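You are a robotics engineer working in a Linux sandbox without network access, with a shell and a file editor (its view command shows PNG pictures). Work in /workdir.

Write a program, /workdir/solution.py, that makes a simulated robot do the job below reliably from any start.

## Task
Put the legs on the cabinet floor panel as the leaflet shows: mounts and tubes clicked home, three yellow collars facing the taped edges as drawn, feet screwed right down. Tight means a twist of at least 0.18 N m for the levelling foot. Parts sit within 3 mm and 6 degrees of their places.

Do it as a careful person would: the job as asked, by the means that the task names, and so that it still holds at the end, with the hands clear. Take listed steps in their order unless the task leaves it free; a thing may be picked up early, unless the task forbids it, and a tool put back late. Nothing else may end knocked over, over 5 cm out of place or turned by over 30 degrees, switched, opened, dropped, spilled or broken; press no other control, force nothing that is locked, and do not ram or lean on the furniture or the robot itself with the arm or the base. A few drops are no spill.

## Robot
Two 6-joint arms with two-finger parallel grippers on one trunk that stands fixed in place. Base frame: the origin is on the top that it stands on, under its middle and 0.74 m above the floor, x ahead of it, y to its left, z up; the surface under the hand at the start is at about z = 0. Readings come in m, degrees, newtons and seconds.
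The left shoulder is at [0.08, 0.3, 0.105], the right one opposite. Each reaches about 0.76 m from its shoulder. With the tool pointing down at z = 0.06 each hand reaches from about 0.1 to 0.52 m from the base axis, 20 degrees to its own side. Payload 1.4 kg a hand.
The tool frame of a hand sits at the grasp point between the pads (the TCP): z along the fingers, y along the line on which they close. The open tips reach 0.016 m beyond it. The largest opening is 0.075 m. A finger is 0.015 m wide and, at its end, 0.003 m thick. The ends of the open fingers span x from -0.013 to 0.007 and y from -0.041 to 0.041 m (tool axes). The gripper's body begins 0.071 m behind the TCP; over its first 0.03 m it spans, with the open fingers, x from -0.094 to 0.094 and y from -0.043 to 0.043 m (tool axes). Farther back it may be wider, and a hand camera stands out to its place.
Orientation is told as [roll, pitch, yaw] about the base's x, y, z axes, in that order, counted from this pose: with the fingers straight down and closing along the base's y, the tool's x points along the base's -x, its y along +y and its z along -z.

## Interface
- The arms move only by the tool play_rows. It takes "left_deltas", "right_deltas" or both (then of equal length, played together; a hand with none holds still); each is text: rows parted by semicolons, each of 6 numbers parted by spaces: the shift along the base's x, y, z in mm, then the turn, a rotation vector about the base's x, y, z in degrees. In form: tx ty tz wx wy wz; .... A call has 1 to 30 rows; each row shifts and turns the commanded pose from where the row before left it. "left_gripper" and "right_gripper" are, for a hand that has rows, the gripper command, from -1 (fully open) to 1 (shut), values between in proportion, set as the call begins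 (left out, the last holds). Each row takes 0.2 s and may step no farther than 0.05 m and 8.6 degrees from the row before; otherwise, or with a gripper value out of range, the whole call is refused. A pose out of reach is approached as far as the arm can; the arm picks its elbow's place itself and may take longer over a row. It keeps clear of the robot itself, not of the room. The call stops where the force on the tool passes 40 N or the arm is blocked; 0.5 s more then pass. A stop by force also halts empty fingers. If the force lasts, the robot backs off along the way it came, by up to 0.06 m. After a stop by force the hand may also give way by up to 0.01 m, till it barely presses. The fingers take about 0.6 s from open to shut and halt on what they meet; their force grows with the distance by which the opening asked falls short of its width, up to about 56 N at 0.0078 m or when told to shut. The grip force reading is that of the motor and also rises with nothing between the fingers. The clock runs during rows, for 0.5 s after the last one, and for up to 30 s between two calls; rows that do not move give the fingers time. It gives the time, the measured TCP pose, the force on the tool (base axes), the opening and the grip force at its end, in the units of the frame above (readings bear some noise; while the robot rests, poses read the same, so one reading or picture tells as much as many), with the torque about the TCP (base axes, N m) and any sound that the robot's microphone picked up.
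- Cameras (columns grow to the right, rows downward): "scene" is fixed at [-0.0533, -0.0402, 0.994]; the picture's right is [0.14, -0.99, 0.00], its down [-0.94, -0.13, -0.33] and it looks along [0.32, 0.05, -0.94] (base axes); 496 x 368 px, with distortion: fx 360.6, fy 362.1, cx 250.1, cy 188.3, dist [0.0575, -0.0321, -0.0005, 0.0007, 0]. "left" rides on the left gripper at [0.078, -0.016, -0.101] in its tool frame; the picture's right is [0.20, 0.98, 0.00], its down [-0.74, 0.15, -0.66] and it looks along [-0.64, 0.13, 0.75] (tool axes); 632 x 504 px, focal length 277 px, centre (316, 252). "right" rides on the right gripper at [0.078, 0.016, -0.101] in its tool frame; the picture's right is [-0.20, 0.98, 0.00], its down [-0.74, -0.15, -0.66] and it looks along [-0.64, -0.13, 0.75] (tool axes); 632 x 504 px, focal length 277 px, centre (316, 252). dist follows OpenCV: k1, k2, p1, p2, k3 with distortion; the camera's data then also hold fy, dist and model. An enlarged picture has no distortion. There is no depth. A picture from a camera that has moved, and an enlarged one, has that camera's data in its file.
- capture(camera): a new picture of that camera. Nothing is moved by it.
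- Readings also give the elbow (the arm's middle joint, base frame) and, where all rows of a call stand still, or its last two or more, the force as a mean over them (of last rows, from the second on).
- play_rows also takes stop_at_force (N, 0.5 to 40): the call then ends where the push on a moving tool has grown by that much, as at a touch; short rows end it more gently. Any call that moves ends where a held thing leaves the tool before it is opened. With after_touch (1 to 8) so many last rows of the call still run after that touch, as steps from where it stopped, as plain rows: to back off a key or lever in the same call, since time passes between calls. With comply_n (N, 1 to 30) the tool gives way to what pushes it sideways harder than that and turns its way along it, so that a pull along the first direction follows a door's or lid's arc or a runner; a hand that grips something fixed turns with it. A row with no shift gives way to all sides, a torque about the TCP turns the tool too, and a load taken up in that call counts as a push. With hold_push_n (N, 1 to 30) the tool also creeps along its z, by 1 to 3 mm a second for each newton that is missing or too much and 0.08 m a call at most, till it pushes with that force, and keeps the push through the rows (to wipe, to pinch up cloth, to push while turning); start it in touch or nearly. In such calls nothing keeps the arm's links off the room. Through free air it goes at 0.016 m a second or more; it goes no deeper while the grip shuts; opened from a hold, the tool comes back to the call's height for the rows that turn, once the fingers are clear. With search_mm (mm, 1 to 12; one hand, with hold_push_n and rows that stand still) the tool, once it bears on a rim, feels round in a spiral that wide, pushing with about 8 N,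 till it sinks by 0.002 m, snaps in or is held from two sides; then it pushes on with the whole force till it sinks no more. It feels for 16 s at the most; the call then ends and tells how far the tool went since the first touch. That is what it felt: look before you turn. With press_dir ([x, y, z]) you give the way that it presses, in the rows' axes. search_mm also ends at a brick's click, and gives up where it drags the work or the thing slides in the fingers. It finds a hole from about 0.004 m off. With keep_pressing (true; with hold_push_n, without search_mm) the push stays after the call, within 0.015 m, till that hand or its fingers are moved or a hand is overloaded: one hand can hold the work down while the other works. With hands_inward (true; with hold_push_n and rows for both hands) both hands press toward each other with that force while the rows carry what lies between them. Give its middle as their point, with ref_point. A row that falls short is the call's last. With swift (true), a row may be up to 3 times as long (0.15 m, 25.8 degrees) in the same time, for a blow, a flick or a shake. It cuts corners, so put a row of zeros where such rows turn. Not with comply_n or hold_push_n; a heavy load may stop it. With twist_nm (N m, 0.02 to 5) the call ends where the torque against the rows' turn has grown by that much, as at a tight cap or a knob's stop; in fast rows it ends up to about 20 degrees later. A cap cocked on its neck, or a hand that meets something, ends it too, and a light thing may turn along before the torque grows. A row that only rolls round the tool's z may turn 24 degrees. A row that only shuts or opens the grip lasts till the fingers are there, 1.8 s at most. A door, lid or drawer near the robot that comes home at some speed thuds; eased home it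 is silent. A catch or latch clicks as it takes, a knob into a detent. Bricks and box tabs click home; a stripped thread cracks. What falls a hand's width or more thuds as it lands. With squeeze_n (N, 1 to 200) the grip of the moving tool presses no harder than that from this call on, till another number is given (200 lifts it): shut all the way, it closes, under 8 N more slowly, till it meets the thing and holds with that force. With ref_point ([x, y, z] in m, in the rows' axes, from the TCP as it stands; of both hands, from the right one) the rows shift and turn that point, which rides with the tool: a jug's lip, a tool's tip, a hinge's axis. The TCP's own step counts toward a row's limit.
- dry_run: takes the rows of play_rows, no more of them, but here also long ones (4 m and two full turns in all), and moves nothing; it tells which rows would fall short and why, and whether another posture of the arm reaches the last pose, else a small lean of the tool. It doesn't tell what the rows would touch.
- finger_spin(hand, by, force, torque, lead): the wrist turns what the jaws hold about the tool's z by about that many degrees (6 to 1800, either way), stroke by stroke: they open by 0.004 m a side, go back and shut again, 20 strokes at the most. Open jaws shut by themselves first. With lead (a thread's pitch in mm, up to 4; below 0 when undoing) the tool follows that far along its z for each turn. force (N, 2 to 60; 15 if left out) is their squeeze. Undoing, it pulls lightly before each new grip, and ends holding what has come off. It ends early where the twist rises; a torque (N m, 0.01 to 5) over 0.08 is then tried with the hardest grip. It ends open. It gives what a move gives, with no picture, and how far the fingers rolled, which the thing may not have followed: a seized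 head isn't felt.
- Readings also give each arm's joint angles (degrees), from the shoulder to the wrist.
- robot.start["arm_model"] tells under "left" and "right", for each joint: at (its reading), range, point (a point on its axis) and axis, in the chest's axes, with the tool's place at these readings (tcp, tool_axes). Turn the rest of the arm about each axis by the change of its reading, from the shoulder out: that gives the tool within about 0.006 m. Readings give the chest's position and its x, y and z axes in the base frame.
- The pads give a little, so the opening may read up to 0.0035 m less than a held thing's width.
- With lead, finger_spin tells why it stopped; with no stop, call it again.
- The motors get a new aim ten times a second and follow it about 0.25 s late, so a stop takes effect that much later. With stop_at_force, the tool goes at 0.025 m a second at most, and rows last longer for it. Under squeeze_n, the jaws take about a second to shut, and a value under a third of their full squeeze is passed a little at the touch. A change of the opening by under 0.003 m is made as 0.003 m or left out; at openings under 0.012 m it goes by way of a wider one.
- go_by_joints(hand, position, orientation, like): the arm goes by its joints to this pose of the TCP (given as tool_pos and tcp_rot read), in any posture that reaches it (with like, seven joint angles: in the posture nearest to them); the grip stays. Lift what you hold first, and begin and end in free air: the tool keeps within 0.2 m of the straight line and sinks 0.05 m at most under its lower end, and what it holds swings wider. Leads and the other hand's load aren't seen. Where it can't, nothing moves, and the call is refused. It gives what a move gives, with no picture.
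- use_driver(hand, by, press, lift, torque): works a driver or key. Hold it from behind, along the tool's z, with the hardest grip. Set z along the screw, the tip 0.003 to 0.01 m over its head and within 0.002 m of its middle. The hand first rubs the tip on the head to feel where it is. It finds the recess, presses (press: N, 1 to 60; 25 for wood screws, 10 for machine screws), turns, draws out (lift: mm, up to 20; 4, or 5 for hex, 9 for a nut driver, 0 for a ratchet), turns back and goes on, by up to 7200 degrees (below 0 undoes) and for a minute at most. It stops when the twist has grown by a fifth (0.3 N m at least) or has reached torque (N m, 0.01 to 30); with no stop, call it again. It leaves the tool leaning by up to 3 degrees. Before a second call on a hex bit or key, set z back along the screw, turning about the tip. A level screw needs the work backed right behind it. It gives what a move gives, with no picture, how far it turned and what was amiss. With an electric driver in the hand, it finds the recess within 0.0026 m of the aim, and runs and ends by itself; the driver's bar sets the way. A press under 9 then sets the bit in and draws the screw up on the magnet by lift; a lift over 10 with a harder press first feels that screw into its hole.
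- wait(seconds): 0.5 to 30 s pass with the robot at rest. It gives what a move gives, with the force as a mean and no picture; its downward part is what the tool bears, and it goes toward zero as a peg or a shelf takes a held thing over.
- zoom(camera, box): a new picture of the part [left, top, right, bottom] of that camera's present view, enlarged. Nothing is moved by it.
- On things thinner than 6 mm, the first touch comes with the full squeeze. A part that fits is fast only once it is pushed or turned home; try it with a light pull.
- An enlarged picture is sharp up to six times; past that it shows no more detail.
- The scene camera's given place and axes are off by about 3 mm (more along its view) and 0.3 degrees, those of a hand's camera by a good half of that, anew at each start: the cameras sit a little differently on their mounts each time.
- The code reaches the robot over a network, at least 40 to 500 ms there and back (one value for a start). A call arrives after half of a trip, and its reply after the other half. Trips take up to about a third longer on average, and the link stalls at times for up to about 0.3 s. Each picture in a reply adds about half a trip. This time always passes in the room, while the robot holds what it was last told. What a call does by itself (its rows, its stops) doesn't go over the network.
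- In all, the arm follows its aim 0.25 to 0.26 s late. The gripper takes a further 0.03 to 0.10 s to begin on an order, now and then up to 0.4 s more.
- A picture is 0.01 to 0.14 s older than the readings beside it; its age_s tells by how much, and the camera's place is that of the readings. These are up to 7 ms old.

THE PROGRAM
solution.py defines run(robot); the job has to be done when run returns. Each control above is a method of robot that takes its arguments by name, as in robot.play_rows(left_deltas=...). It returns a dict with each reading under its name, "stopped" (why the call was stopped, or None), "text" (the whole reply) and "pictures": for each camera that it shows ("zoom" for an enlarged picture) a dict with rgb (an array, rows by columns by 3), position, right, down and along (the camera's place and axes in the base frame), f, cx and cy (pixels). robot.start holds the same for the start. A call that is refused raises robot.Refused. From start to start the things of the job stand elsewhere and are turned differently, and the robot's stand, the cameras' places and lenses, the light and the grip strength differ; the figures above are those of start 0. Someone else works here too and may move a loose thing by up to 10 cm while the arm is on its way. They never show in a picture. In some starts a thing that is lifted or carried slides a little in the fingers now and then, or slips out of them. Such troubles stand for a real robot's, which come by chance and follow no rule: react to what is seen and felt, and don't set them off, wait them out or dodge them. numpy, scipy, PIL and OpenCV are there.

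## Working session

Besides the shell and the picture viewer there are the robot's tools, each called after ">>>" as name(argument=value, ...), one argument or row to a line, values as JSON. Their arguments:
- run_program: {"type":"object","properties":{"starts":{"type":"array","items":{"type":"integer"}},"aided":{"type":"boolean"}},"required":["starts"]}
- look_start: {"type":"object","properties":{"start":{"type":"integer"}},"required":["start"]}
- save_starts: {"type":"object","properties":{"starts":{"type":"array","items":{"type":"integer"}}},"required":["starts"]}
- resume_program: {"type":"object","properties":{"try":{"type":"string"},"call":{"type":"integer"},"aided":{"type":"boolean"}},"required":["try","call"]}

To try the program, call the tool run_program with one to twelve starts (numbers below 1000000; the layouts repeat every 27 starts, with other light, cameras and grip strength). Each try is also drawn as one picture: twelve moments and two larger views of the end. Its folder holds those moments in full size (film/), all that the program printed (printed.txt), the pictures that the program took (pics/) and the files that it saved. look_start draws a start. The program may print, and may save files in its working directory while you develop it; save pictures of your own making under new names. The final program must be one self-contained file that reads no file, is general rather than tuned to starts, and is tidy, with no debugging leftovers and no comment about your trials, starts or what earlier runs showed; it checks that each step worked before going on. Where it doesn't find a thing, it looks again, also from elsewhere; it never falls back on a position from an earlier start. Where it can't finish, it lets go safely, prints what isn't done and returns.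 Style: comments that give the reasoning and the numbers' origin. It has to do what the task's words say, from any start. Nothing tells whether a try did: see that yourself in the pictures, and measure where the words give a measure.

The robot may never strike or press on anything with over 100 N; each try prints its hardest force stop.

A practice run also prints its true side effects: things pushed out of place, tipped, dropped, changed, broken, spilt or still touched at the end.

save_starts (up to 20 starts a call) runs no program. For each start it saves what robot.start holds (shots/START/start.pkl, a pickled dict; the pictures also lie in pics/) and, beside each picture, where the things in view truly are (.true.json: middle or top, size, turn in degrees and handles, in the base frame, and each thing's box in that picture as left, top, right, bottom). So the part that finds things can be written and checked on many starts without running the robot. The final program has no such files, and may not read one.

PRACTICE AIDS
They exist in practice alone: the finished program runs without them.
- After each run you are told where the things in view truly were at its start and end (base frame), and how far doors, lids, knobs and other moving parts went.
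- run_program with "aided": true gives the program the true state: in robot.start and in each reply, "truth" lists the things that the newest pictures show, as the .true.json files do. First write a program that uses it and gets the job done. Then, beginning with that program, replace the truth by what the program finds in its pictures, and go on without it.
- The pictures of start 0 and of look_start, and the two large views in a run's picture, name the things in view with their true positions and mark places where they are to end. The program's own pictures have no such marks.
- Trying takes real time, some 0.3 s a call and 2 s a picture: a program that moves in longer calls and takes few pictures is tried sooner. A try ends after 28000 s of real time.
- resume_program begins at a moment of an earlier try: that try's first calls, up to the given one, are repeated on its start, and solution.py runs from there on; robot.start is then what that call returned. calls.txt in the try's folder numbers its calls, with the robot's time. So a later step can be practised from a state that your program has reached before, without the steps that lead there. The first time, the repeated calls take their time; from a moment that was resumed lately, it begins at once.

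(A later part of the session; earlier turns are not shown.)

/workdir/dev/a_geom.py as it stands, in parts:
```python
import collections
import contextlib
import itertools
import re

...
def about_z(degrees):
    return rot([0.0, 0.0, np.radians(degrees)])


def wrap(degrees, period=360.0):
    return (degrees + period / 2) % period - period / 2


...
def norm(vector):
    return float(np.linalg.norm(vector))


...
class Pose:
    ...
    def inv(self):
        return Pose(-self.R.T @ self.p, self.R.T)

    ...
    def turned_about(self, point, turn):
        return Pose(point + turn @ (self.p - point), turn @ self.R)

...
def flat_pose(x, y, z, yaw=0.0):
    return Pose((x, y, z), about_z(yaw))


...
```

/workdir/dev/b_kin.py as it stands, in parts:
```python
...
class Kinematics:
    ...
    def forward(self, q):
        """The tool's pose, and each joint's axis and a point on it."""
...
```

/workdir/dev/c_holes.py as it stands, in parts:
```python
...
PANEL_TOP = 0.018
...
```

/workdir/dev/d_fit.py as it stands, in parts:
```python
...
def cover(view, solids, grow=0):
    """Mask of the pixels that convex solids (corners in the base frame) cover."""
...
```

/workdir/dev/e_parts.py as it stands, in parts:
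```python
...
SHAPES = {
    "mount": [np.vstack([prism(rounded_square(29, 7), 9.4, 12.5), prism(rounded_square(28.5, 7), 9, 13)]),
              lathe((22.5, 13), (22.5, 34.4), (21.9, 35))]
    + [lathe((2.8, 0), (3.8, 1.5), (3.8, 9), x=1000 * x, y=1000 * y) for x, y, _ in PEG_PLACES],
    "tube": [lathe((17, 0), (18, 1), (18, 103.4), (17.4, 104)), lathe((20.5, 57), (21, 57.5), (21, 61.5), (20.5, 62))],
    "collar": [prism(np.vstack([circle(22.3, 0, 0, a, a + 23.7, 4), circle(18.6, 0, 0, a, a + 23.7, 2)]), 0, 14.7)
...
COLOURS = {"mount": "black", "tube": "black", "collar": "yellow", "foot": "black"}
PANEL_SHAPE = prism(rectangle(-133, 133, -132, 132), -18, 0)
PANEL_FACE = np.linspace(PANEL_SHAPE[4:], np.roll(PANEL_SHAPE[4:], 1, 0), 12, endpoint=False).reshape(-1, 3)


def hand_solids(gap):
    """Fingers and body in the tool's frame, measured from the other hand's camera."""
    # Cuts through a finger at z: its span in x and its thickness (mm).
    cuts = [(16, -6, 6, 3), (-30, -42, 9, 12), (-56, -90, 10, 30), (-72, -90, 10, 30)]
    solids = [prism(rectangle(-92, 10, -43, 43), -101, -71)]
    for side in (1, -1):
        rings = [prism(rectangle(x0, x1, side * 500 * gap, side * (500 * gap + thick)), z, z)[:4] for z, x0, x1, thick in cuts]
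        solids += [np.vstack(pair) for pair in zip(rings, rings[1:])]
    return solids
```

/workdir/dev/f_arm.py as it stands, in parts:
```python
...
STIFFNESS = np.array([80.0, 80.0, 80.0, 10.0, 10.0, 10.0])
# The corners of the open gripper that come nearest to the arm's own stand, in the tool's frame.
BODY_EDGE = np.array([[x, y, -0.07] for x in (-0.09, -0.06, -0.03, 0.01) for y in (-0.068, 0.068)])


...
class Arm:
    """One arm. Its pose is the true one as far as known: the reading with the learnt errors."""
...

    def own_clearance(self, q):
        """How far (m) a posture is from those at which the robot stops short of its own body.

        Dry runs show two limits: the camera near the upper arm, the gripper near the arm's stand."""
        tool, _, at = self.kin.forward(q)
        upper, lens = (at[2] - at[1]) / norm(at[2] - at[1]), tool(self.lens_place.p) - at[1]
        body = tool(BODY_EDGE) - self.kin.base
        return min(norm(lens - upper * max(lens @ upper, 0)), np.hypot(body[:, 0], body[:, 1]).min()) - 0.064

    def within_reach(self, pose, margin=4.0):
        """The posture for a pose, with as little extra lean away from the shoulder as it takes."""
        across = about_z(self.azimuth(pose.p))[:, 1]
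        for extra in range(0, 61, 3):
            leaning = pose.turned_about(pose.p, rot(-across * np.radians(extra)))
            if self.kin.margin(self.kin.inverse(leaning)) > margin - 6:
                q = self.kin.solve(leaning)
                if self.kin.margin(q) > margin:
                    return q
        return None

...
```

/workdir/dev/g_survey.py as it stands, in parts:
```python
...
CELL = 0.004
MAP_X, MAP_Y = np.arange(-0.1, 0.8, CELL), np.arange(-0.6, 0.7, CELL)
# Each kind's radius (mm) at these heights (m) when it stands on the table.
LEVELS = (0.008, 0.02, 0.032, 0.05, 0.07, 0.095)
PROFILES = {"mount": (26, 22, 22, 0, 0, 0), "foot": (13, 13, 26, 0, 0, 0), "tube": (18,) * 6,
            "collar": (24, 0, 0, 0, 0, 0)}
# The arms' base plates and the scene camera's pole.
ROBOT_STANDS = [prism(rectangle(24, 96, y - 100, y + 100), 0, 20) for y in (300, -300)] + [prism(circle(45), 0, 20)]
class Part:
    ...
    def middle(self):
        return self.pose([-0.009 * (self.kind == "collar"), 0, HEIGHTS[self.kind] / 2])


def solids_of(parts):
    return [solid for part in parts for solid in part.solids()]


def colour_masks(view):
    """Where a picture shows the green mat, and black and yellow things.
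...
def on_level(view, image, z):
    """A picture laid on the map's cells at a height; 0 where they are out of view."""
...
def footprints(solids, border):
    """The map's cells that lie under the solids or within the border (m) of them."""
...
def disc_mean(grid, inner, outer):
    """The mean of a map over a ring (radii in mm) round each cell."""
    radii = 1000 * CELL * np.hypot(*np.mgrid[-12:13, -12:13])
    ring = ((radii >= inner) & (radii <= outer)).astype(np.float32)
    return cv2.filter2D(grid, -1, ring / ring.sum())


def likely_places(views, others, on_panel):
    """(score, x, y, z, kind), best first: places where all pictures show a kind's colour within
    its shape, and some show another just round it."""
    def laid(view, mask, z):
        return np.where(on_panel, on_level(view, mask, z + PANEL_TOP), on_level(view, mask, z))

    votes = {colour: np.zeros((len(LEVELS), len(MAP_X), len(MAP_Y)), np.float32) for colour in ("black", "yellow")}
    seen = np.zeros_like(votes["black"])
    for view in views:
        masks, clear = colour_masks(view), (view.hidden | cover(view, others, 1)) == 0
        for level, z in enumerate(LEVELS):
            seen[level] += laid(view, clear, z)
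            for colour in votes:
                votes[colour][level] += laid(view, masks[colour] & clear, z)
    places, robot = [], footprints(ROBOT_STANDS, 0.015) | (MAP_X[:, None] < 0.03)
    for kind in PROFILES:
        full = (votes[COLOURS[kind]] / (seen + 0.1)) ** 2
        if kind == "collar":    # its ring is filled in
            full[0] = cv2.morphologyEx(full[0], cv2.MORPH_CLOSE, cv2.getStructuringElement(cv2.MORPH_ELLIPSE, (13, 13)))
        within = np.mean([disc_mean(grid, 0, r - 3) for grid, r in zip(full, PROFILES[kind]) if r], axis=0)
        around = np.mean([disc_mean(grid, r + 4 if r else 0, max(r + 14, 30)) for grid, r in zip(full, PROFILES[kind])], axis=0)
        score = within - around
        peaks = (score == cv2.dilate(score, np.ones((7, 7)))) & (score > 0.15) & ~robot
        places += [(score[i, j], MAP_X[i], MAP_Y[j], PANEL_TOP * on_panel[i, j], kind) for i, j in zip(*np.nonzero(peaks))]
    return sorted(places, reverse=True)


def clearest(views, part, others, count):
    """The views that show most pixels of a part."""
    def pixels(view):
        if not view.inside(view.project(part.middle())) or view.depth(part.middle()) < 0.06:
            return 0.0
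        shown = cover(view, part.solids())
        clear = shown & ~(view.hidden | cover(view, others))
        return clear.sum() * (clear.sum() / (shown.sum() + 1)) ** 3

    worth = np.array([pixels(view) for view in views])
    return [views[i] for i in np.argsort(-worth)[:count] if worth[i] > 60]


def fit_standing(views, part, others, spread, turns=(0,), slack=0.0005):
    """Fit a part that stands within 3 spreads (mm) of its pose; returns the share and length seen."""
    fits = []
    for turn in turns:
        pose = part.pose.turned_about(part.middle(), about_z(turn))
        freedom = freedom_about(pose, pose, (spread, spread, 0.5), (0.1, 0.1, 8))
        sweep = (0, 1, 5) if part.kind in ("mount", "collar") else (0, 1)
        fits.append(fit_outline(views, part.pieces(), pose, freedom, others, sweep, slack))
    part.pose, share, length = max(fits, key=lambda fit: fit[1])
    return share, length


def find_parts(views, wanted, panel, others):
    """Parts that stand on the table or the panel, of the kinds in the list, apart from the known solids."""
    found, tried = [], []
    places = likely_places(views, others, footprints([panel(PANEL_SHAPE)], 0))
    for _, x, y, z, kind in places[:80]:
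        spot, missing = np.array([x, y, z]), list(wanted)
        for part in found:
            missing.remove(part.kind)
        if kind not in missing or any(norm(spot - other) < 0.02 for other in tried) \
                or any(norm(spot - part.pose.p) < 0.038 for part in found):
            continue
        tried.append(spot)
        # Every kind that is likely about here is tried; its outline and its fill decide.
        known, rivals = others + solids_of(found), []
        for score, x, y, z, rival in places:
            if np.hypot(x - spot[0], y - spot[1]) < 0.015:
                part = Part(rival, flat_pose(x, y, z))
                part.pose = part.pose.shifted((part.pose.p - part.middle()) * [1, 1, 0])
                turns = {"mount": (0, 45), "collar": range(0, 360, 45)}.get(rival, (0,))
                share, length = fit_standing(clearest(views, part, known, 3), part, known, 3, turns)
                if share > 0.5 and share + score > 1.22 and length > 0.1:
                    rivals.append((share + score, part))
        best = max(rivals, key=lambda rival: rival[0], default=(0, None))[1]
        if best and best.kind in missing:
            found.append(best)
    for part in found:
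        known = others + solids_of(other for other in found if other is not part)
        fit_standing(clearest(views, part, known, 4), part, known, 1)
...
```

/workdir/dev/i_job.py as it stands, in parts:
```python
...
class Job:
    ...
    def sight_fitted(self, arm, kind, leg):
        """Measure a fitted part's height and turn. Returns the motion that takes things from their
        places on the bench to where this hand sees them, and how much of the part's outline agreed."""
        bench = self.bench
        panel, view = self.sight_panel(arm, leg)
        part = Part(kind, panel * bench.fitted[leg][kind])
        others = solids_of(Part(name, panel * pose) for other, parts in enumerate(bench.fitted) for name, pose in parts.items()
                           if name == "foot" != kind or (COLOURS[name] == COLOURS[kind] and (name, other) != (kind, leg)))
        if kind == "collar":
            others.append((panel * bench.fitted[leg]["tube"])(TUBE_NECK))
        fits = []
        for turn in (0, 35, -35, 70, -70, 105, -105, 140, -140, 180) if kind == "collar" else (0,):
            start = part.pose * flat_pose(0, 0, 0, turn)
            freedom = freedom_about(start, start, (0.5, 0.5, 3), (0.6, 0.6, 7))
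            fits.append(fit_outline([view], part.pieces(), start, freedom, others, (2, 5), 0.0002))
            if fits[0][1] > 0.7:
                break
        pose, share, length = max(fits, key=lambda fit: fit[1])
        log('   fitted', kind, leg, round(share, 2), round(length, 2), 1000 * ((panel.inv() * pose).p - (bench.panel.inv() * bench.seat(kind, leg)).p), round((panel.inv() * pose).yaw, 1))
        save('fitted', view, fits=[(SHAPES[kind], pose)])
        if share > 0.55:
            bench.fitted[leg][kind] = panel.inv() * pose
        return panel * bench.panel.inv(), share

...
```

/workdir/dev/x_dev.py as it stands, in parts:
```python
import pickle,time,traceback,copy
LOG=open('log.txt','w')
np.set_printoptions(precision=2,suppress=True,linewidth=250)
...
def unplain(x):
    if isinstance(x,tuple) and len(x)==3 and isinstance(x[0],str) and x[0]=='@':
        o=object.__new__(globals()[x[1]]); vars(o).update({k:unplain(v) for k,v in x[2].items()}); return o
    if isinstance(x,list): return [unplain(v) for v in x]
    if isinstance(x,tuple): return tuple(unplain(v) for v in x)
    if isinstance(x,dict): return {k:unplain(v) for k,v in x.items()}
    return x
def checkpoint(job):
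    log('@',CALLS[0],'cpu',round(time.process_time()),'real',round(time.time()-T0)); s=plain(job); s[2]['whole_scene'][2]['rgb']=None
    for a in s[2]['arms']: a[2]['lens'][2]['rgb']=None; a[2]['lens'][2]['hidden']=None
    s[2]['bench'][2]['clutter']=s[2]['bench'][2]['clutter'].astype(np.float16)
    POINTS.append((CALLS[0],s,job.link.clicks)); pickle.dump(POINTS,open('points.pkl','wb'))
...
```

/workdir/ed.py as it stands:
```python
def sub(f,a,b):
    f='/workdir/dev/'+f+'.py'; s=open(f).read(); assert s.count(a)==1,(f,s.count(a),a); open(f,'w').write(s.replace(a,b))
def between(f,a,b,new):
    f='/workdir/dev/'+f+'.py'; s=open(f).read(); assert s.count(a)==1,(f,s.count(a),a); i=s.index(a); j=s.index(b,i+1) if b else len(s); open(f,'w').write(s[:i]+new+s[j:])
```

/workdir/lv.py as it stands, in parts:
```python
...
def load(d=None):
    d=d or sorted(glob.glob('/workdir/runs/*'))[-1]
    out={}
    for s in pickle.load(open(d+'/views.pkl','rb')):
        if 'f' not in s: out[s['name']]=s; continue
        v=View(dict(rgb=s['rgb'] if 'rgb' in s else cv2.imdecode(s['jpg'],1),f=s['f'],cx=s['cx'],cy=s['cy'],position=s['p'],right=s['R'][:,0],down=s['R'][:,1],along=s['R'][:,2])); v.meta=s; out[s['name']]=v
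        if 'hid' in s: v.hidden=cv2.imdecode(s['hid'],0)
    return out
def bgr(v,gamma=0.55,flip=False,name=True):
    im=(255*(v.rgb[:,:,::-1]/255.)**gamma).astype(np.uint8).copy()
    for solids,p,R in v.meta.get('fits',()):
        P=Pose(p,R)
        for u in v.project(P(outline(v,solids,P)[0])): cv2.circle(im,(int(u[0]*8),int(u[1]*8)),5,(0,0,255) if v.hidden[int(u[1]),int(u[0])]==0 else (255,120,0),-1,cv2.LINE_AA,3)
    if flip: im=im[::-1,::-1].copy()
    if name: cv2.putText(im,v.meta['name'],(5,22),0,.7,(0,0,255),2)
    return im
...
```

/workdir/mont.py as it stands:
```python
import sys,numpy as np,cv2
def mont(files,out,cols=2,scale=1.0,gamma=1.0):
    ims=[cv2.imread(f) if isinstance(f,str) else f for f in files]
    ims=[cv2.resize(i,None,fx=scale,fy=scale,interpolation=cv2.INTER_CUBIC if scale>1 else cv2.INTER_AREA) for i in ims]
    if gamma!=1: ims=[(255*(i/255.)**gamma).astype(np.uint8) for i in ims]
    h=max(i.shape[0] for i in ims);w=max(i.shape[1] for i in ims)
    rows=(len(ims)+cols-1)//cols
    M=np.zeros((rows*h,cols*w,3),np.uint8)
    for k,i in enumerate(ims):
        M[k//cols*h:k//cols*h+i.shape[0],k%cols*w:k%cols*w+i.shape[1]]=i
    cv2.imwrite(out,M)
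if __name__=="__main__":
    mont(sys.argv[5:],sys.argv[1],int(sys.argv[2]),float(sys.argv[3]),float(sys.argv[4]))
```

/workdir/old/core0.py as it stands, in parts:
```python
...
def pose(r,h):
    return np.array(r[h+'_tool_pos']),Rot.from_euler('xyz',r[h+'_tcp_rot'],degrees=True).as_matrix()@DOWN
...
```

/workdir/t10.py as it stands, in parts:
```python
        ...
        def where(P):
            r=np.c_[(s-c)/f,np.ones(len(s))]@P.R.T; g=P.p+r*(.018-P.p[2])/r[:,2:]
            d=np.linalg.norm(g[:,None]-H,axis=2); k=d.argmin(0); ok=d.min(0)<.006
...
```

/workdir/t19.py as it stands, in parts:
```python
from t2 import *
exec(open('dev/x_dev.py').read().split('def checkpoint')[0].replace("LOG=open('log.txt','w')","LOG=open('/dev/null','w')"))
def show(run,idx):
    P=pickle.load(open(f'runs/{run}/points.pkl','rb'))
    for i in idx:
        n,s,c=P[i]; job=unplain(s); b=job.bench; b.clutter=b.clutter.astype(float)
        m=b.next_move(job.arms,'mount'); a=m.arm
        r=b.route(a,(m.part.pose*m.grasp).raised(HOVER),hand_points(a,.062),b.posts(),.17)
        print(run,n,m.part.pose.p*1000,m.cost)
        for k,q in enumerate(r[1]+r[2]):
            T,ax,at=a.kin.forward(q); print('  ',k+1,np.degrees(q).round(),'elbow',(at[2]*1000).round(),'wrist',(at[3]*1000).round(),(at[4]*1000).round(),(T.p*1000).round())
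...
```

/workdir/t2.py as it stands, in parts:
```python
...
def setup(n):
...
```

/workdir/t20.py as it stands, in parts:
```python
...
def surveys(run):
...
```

View /workdir/v/a.png

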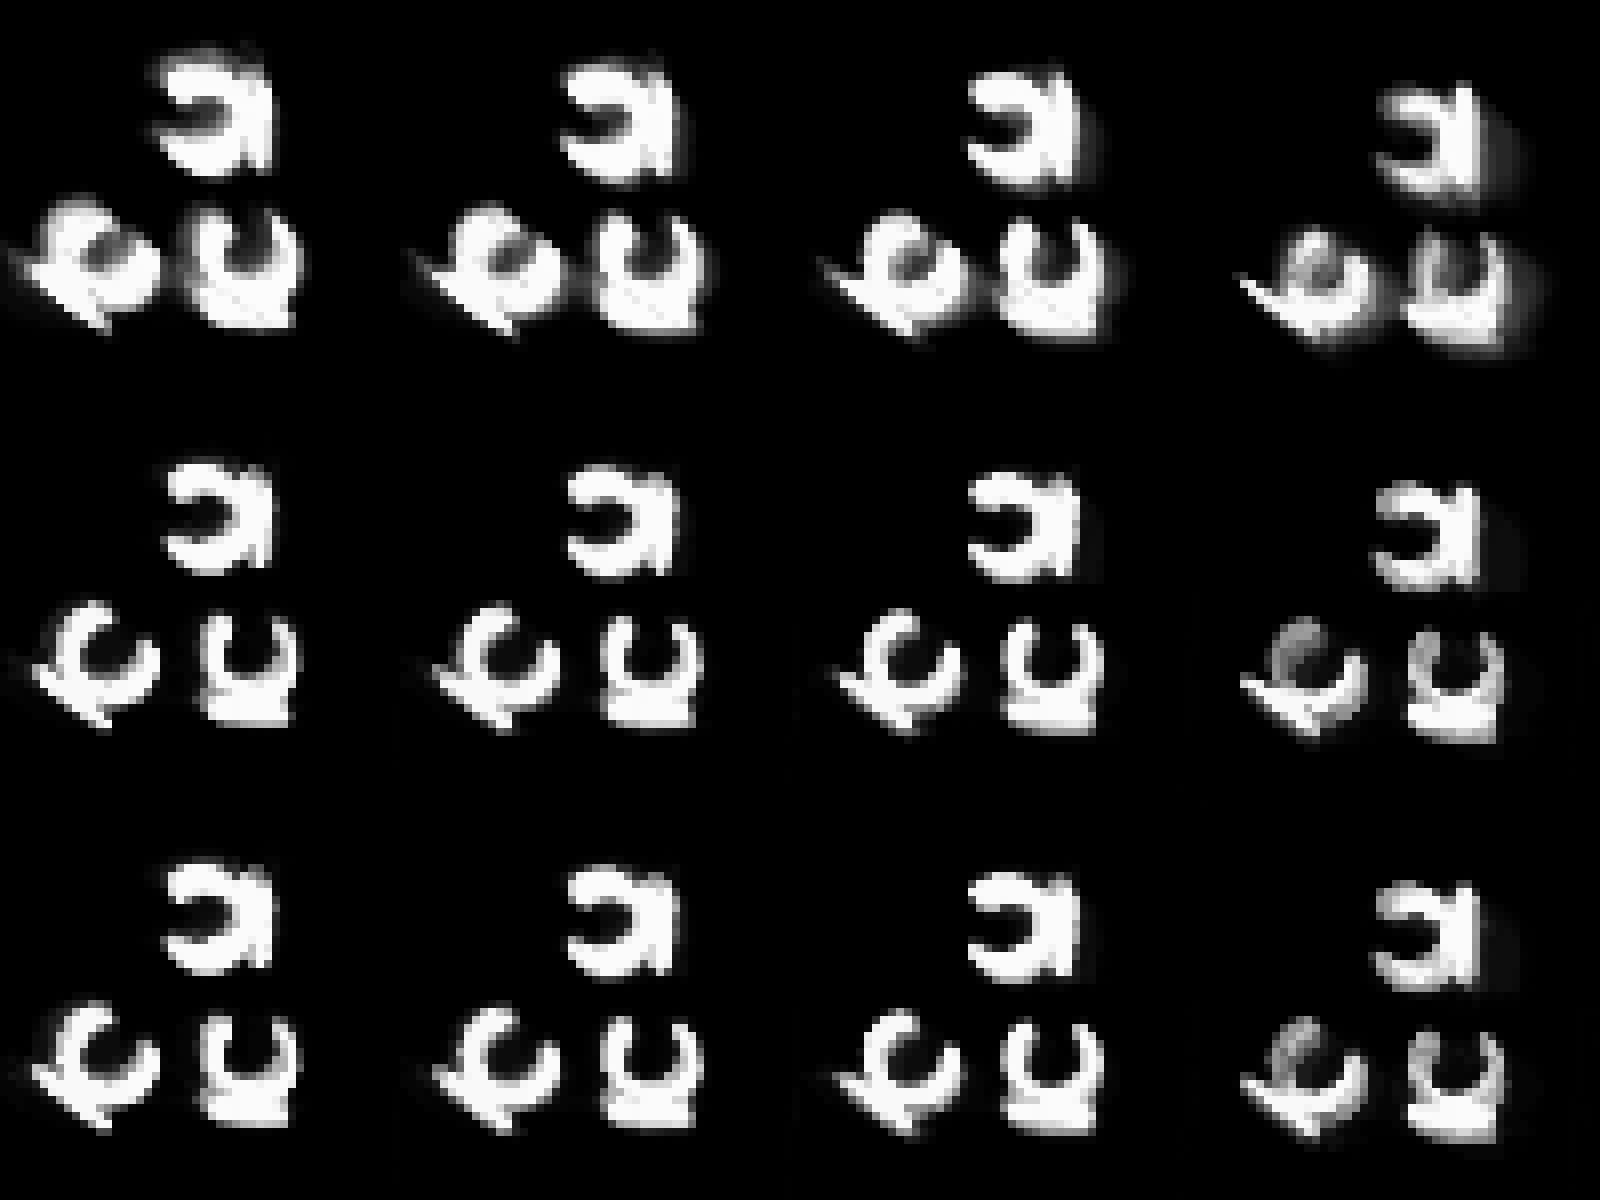

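```bash
cd /workdir; cp -r dev old/dev_1100; cat ed.py; cat > /tmp/p1.py <<'E'
from ed import *
# ---- own body
sub('f_arm','''# The corners of the open gripper that come nearest to the arm's own stand, in the tool's frame.
BODY_EDGE = np.array([[x, y, -0.07] for x in (-0.09, -0.06, -0.03, 0.01) for y in (-0.068, 0.068)])
''','''# Balls (x, y, z, radius) round the right hand that the robot keeps off its own upper arm, stand
# and base plate, fitted to what dry_run allows: the camera, the fingers' roots, the body, the tips.
HAND_BALLS = np.array([[70, 17, -100, 52], [73, 19, -170, 79], [2, 56, -52, 48], [2, -56, -52, 48],
                       [-74, 40, -62, 70], [-52, -44, -62, 62], [-29, 0, -12, 89]]) / 1000
''')
between('f_arm','    def own_clearance(self, q):','    def within_reach','''    def own_clearance(self, q):
        """How far (m) a posture is from those at which the robot stops short of its own body."""
        tool, _, at = self.kin.forward(q)
        balls = tool(HAND_BALLS[:, :3] * [1, -self.outward, 1])
        upper, lifted = (at[2] - at[1]) / norm(at[2] - at[1]), balls - at[1]
        standing = np.abs(balls - self.kin.base * [1, 1, 0])
        gaps = np.array([lifted - upper * np.maximum(lifted @ upper, 0)[:, None], np.maximum(standing - [0, 0, 0.078], 0),
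                         np.maximum(standing - [0.01, 0.088, 0.014], 0)])
        return (np.linalg.norm(gaps, axis=2) - [[0], [0.03], [-0.004]] - HAND_BALLS[:, 3]).min()

''')
sub('e_parts','''def hand_solids(gap):
    """Fingers and body in the tool's frame, measured from the other hand's camera."""
    # Cuts through a finger at z: its span in x and its thickness (mm).
    cuts = [(16, -6, 6, 3), (-30, -42, 9, 12), (-56, -90, 10, 30), (-72, -90, 10, 30)]
''','''def hand_solids(gap):
    """Fingers and body in the tool's frame."""
''')
sub('e_parts',"for z, x0, x1, thick in cuts]","for z, x0, x1, thick in FINGER_CUTS]")
sub('e_parts','''.reshape(-1, 3)

''','''.reshape(-1, 3)
# Cuts through a finger at the tool's z: its span in x and its thickness (mm), measured from the other hand's camera.
FINGER_CUTS = np.array([(-72, -90, 10, 30), (-56, -90, 10, 30), (-30, -42, 9, 12), (16, -6, 6, 3)])

''')
sub('a_geom',"import contextlib\n","import contextlib\nimport functools\n")
# ---- collar template
between('g_survey','def likely_places(','def clearest(','''def collar_match(grid, yaw):
    """By how much a map is fuller under a collar's ring and plate than in and round them, at each cell."""
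    x, y = np.tensordot(about_z(-yaw)[:2, :2], 1000 * CELL * np.mgrid[-12:13, -12:13], 1)
    radii = np.hypot(x, y)
    within = ((abs(radii - 20.5) < 2.5) & (x < 15)) | ((abs(x + 29) < 2.5) & (abs(y) < 20))
    around = (radii < 11) | ((abs(radii - 33) < 4) & (x > -18)) | ((abs(y) < 8) & (x > 0) & (radii < 33))
    return cv2.filter2D(grid, -1, within / within.sum() - around / around.sum())


def likely_places(views, others, on_panel):
    """(score, kind, pose), best first: places where all pictures show a kind's colour within
    its shape, and some show another just round it."""
    def laid(view, mask, z):
        return np.where(on_panel, on_level(view, mask, z + PANEL_TOP), on_level(view, mask, z))

    votes = {colour: np.zeros((len(LEVELS), len(MAP_X), len(MAP_Y)), np.float32) for colour in ("black", "yellow")}
    seen = np.zeros_like(votes["black"])
    for view in views:
        masks, clear = colour_masks(view), (view.hidden | cover(view, others, 1)) == 0
        for level, z in enumerate(LEVELS):
            seen[level] += laid(view, clear, z)
            for colour in votes:
                votes[colour][level] += laid(view, masks[colour] & clear, z)
    places, robot = [], footprints(ROBOT_STANDS, 0.015) | (MAP_X[:, None] < 0.03)
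    for kind, colour in COLOURS.items():
        full = (votes[colour] / (seen + 0.1)) ** 2
        if kind == "collar":
            by_turn = np.array([collar_match(full[0], yaw) for yaw in range(0, 360, 15)])
            score, yaws = by_turn.max(0), 15 * by_turn.argmax(0)
        else:
            within = np.mean([disc_mean(grid, 0, r - 3) for grid, r in zip(full, PROFILES[kind]) if r], axis=0)
            around = np.mean([disc_mean(grid, r + 4 if r else 0, max(r + 14, 30)) for grid, r in zip(full, PROFILES[kind])], axis=0)
            score, yaws = within - around, np.zeros_like(within)
        peaks = (score == cv2.dilate(score, np.ones((7, 7)))) & (score > 0.15) & ~robot
        places += [(score[i, j], kind, flat_pose(MAP_X[i], MAP_Y[j], PANEL_TOP * on_panel[i, j], yaws[i, j]))
                   for i, j in zip(*np.nonzero(peaks))]
    return sorted(places, key=lambda place: -place[0])


''')
sub('g_survey','''"tube": (18,) * 6,
            "collar": (24, 0, 0, 0, 0, 0)}''','''"tube": (18,) * 6}''')
sub('g_survey',"# Each kind's radius (mm)","# The black kinds' radii (mm)")
sub('g_survey',"when it stands on","when they stand on")
between('g_survey','    for _, x, y, z, kind in places[:80]:','        if kind not in missing','''    for _, kind, place in places[:80]:
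        spot, missing = place.p, list(wanted)
        for part in found:
            missing.remove(part.kind)
''')
between('g_survey','        for score, x, y, z, rival in places:','                share, length = fit_standing(clearest(views, part, known, 3)','''        for score, rival, pose in places:
            if norm((pose.p - spot)[:2]) < 0.015:
                part = Part(rival, pose)
                turns = {"mount": (0, 45), "collar": (0, 40, -40)}.get(rival, (0,))
''')
sub('g_survey',"part.pose.turned_about(part.middle(), about_z(turn))","part.pose * flat_pose(0, 0, 0, turn)")
E
python3 /tmp/p1.py; cat > t21.py <<'E'
from t20 import *
import time
exec(open('dev/x_dev.py').read().split('def checkpoint')[0].replace("LOG=open('log.txt','w')","LOG=open('/dev/null','w')"))
for run in sys.argv[1:]:
    S=surveys('runs/'+run); n=int(run.split('start')[1])
    import t2
    _,b=t2.setup(n)
    try: panel=unplain(pickle.load(open(f'runs/{run}/points.pkl','rb'))[1][1]).bench.panel
    except Exception: panel=b.panel
    M=panel*b.panel.inv()
    for t,views in list(S.items())[:2]:
        for label,vs in ((('all',views),('short',views[16:])) if t==min(S) else (('re',views),)):
            t0=time.time(); parts=find_parts(vs,['mount']*4+['tube']*4+['collar']*3+['foot']*4,panel,[])
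            out=[]
            for p in parts:
                d,o=min((norm((M*o.pose).p-p.pose.p),k) for k,o in enumerate(b.loose)); o=b.loose[o]
                dy=wrap(p.pose.yaw-(M*o.pose).yaw,{'mount':90,'collar':360}.get(p.kind,1e-3))
                if d>.005 or abs(dy)>5 or o.kind!=p.kind: out.append(f'{p.kind}/{o.kind} {1000*d:.0f}mm {dy:.0f}deg {(1000*p.pose.p).round()}')
            print(run,t,label,len(parts),round(time.time()-t0),out,flush=True)
E
(python3 t21.py 034_start{1,2,3,4,5,6} > v/o1.txt 2>&1 &  python3 t21.py 034_start{7,8,9,10,11,12} > v/o2.txt 2>&1; wait; cat v/o1.txt v/o2.txt)
python3 - <<'E'
from lv import *
X,Y=pickle.load(open('v/dry.pkl','rb')); Y=(Y>0)*1
L=Arm(None,'left',pickle.load(open('shots/1/start.pkl','rb')))
d=np.array([L.own_clearance(q) for q in X])
print([(round(lo*1000),np.bincount(Y[(d>=lo)&(d<lo+.003)],minlength=2).tolist()) for lo in np.arange(-.012,.021,.003)])
E
```

```text
def sub(f,a,b):
    f='/workdir/dev/'+f+'.py'; s=open(f).read(); assert s.count(a)==1,(f,s.count(a),a); open(f,'w').write(s.replace(a,b))
def between(f,a,b,new):
    f='/workdir/dev/'+f+'.py'; s=open(f).read(); assert s.count(a)==1,(f,s.count(a),a); i=s.index(a); j=s.index(b,i+1) if b else len(s); open(f,'w').write(s[:i]+new+s[j:])
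034_start1 60 all 15 6 ['collar/collar 6mm 0deg [414. 344.   1.]', 'collar/collar 7mm -1deg [481. 391.   1.]', 'mount/mount 8mm -2deg [152. 448.  -1.]', 'mount/mount 7mm -0deg [250. 463.  -1.]', 'mount/mount 7mm 0deg [272. 353.  -1.]', 'collar/collar 7mm -0deg [413. 427.  -0.]', 'tube/tube 7mm 0deg [389. -31.   0.]', 'mount/mount 8mm -1deg [157. 310.  -0.]', 'tube/tube 6mm -0deg [ 390. -160.   -1.]', 'tube/tube 7mm -0deg [450. -25.   0.]', 'tube/tube 6mm 0deg [591. -66.   0.]', 'foot/foot 7mm 0deg [299. -37.  -0.]', 'foot/foot 7mm -0deg [144.  14.   0.]', 'foot/foot 7mm 0deg [213. -72.  -1.]', 'foot/foot 7mm 0deg [ 122. -107.    2.]']
034_start1 60 short 15 4 ['tube/tube 6mm -0deg [ 389. -160.   -0.]', 'tube/tube 6mm -0deg [389. -31.   0.]', 'tube/tube 6mm 0deg [451. -26.  -0.]', 'foot/foot 7mm -0deg [144.  14.   0.]', 'foot/foot 6mm 0deg [299. -38.  -0.]', 'tube/tube 6mm 0deg [590. -66.   1.]', 'mount/mount 7mm -0deg [273. 352.  -1.]', 'mount/mount 7mm -1deg [153. 447.   0.]', 'mount/mount 7mm -0deg [250. 462.  -0.]', 'mount/mount 8mm -0deg [157. 310.  -1.]', 'foot/foot 7mm -0deg [213. -72.  -0.]', 'foot/foot 7mm -0deg [ 122. -107.    2.]']
034_start2 60 all 15 5 ['collar/collar 5mm 1deg [388. 316.   2.]', 'collar/collar 5mm -2deg [469. 325.   1.]', 'mount/mount 5mm 0deg [170. 435.  -0.]']
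034_start2 60 short 15 4 ['collar/collar 5mm 1deg [388. 313.  -1.]', 'collar/collar 5mm 5deg [469. 325.  -1.]']
034_start2 508 re 4 4 []
034_start3 60 all 15 6 []
034_start3 60 short 15 4 []
034_start3 189 re 15 4 ['mount/mount 129mm -6deg [259. 123.  11.]', 'mount/foot 114mm 2deg [267. -61.   9.]']
034_start4 60 all 15 5 []
034_start4 60 short 15 4 []
034_start5 60 all 15 5 ['tube/tube 7mm -0deg [ 394. -132.   -2.]', 'foot/foot 6mm 0deg [ 213. -172.   -0.]', 'tube/tube 6mm 0deg [ 459. -129.   -2.]']
034_start5 60 short 15 3 ['foot/foot 5mm 0deg [133. -24.   0.]', 'foot/foot 6mm 0deg [ 213. -172.   -0.]']
034_start5 145 re 15 4 ['foot/foot 5mm 0deg [133. -24.   1.]', 'mount/collar 113mm -4deg [413. 227.  11.]', 'mount/mount 142mm 17deg [238. 218.  14.]', 'mount/mount 49mm -2deg [238. 347.   0.]', 'foot/foot 6mm 0deg [ 213. -172.   -0.]']
034_start6 60 all 15 6 []
034_start6 60 short 15 4 []
034_start7 60 all 14 9 ['mount/mount 10mm 0deg [174. 430.  -1.]', 'mount/mount 6mm -1deg [294. 334.  -0.]']
034_start7 60 short 14 3 []
034_start7 90 re 14 3 ['mount/mount 29mm -0deg [293. 363.   0.]']
034_start8 60 all 15 6 ['collar/collar 7mm -0deg [428. 215.   1.]', 'collar/collar 8mm -0deg [515. 161.   0.]', 'collar/collar 9mm 2deg [479. 332.  -1.]', 'mount/mount 6mm -0deg [315. 340.  -0.]', 'mount/mount 7mm 1deg [324. 241.  -0.]', 'mount/mount 6mm 0deg [191. 346.  -1.]', 'tube/tube 9mm -0deg [ 410. -141.   -0.]', 'tube/tube 11mm -0deg [ 409. -251.   -1.]', 'mount/mount 7mm 0deg [171. 233.  -0.]', 'tube/tube 9mm -0deg [ 492. -149.   -0.]', 'foot/foot 9mm -0deg [ 345. -153.   -1.]', 'tube/tube 12mm -0deg [ 520. -237.   -2.]', 'foot/foot 9mm 0deg [ 237. -160.   -1.]', 'foot/foot 8mm -0deg [143. -83.  -0.]', 'foot/foot 9mm 0deg [ 262. -259.   -1.]']
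034_start8 60 short 15 4 ['collar/collar 8mm -1deg [429. 215.   1.]', 'collar/collar 7mm 1deg [514. 161.  -0.]', 'tube/tube 10mm 0deg [ 408. -251.   -1.]', 'mount/mount 7mm 0deg [325. 240.  -0.]', 'mount/mount 6mm 0deg [315. 340.   1.]', 'foot/foot 8mm 0deg [ 236. -161.   -0.]', 'tube/tube 10mm -0deg [ 518. -237.   -1.]', 'tube/tube 9mm 0deg [ 410. -141.   -0.]', 'foot/foot 9mm 0deg [ 262. -258.    0.]', 'mount/mount 7mm -0deg [171. 234.   0.]', 'foot/foot 9mm 0deg [ 345. -153.   -1.]', 'tube/tube 9mm 0deg [ 491. -150.   -1.]', 'mount/mount 6mm 0deg [192. 345.  -0.]', 'foot/foot 8mm 0deg [143. -82.   0.]']
034_start9 88 all 14 11 []
034_start9 88 short 14 9 []
034_start9 857 re 1 4 []
034_start10 60 all 15 5 ['collar/collar 9mm -2deg [417. 252.   1.]', 'collar/collar 10mm -2deg [484. 276.   1.]', 'collar/collar 9mm 3deg [417. 324.  -1.]', 'mount/mount 10mm -0deg [272. 336.  -0.]', 'tube/tube 6mm -0deg [ 491. -139.    1.]', 'mount/mount 10mm 1deg [148. 338.  -1.]', 'mount/mount 9mm -0deg [284. 254.   0.]', 'tube/tube 5mm -0deg [ 488. -231.    0.]', 'mount/mount 9mm 1deg [164. 257.  -1.]']
034_start10 60 short 15 3 ['collar/collar 8mm 1deg [419. 253.   1.]', 'collar/collar 10mm 2deg [486. 278.   1.]', 'collar/collar 8mm 4deg [419. 324.   0.]', 'tube/tube 6mm -0deg [ 491. -140.    0.]', 'mount/mount 8mm 0deg [285. 254.  -0.]', 'tube/tube 5mm 0deg [ 489. -231.   -0.]', 'mount/mount 10mm 1deg [148. 338.  -0.]', 'mount/mount 9mm 0deg [164. 257.  -1.]', 'mount/mount 9mm 0deg [272. 336.  -0.]']
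034_start10 151 re 15 5 ['collar/collar 8mm 0deg [418. 251.   2.]', 'collar/collar 8mm -1deg [486. 275.   1.]', 'collar/collar 6mm 1deg [420. 322.  -0.]', 'mount/collar 111mm -2deg [423. 138.  14.]', 'tube/tube 5mm 0deg [ 492. -139.   -0.]', 'tube/tube 5mm -0deg [ 379. -155.    1.]', 'tube/tube 5mm 0deg [ 489. -231.    0.]', 'mount/mount 9mm 1deg [149. 337.  -0.]', 'mount/mount 58mm -5deg [246. 286.  -1.]', 'mount/mount 8mm 0deg [165. 257.  -0.]']
034_start11 60 all 15 6 ['mount/mount 7mm 0deg [169. 316.  -2.]']
034_start11 60 short 15 4 ['collar/collar 6mm -1deg [398. 340.  -1.]', 'collar/collar 6mm -8deg [482. 429.   0.]']
034_start12 60 all 15 6 []
034_start12 60 short 14 4 []
034_start12 173 re 14 7 ['mount/foot 95mm 3deg [212.  51.   9.]', 'mount/mount 32mm 12deg [274. 333.  -0.]']
[(-12, [8, 121]), (-9, [18, 160]), (-6, [58, 198]), (-3, [128, 235]), (0, [274, 261]), (3, [452, 169]), (6, [663, 85]), (9, [709, 30]), (12, [692, 11]), (15, [750, 1]), (18, [726, 0])]
```

```bash
cd /workdir; grep survey runs/034_start7/log.txt runs/034_start9/log.txt | cut -c1-360 | head -6; python3 - <<'E'
from t20 import *
import t2
for n in (7,9):
    _,b=t2.setup(n); print([(p.kind[0],*np.round(p.pose.p[:2]*1000).astype(int).tolist()) for p in b.loose])
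E
```

```text
runs/034_start7/log.txt:survey 15 15 [('c', 381, 332, 2), ('c', 498, 362, 1), ('c', 466, 426, 1), ('m', 174, 430, -1), ('t', 476, 53, 0), ('f', 252, -49, -1), ('m', 294, 334, 0), ('m', 277, 449, -1), ('t', 475, -32, 0), ('t', 398, -117, -1), ('f', 308, -156, -1), ('m', 201, 340, -1), ('f', 104, 8, 0), ('t', 484, -146, 1), ('f', 106, -89, -1)]
runs/034_start7/log.txt:survey 15 15 [('c', 383, 333, 0), ('c', 499, 361, 0), ('t', 475, -32, 1), ('f', 308, -155, -1), ('c', 466, 425, 0), ('f', 253, -49, -1), ('f', 104, 9, -1), ('t', 476, 53, -1), ('t', 397, -117, -1), ('f', 106, -89, -1), ('t', 487, -147, -1), ('m', 276, 448, 0), ('m', 293, 363, 0), ('m', 202, 339, 0), ('m', 175, 439, 0)]
runs/034_start9/log.txt:survey 14 15 [('c', 475, 324, 1), ('c', 492, 263, 0), ('c', 432, 239, 2), ('m', 306, 352, -1), ('m', 330, 245, 0), ('m', 208, 309, -1), ('t', 468, -142, 0), ('t', 388, -158, -1), ('m', 127, 146, 0), ('t', 398, -245, -2), ('t', 490, -218, -1), ('f', 287, -230, 0), ('f', 129, -140, 0), ('f', 174, -233, 0)]
runs/034_start9/log.txt:survey 14 15 [('c', 476, 325, 0), ('c', 492, 263, 0), ('m', 208, 308, 0), ('c', 433, 240, 0), ('m', 306, 352, 0), ('m', 330, 245, 0), ('t', 387, -157, 0), ('t', 469, -142, -1), ('m', 127, 146, 0), ('t', 398, -245, -1), ('t', 491, -217, -2), ('f', 173, -234, -1), ('f', 128, -141, 0), ('f', 287, -230, 0)]
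runs/034_start9/log.txt:survey 1 1 [('f', 305, -146, -1)]
[('c', 381, 333), ('c', 465, 426), ('c', 496, 361), ('m', 202, 340), ('t', 476, 53), ('f', 104, 9), ('m', 177, 439), ('t', 396, -117), ('f', 106, -88), ('m', 300, 335), ('t', 474, -32), ('f', 252, -48), ('m', 277, 449), ('t', 485, -147), ('f', 307, -155)]
[('c', 431, 237), ('c', 475, 322), ('c', 490, 260), ('m', 127, 145), ('t', 385, -159), ('f', 126, -141), ('m', 208, 307), ('t', 394, -246), ('f', 171, -234), ('m', 329, 243), ('t', 465, -144), ('f', 302, -147), ('m', 306, 350), ('t', 486, -219), ('f', 284, -231)]
```

```bash
cd /workdir; cat > t22.py <<'E'
from t20 import *
import t2
ims=[]
for run,n in (('034_start7',7),('034_start9',9)):
    S=surveys('runs/'+run); views=S[min(S)]; _,b=t2.setup(n)
    parts=find_parts(views,['mount']*4+['tube']*4+['collar']*3+['foot']*4,b.panel,[])
    places=likely_places(views,[],footprints([b.panel(PANEL_SHAPE)],0))
    for o in b.loose:
        if min(norm(o.pose.p-p.pose.p) for p in parts)>.02:
            print(run,o.kind,o.pose.p)
            for rank,(s,k,P) in enumerate(places):
                if norm((P.p-o.pose.p)[:2])<.03:
                    part=Part(k,P); known=solids_of(parts); vs=clearest(views,part,known,3)
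                    print('  ',rank,round(s,2),k,P.p,P.yaw,fit_standing(vs,part,known,3),part.pose.p)
                    if k==o.kind:
                        for v in vs: v.meta['fits']=[(SHAPES[k],part.pose.p,part.pose.R)]; ims.append(bgr(v))
mont(ims,'v/a.png',3,1)
E
python3 t22.py
```

```text
034_start7 collar [0.5  0.36 0.  ]
   13 0.67 collar [0.48 0.34 0.  ] -149.99999999999997 (0.40953561663627625, 0.9440000000000001) [0.49 0.35 0.  ]
   14 0.64 collar [0.52 0.36 0.  ] 29.999999999999996 (0.3352096974849701, 0.804) [0.53 0.36 0.  ]
034_start9 foot [ 0.3  -0.15  0.  ]
   19 0.59 foot [ 0.3  -0.13  0.  ] 0.0 (0.2177698314189911, 0.602) [ 0.3  -0.12 -0.  ]
   31 0.52 mount [ 0.3  -0.14  0.  ] 0.0 (0.2728686034679413, 0.754) [ 0.3  -0.13  0.  ]
   60 0.31 tube [ 0.3  -0.14  0.  ] 0.0 (0.2253750115633011, 0.678) [ 0.3  -0.14  0.  ]
```

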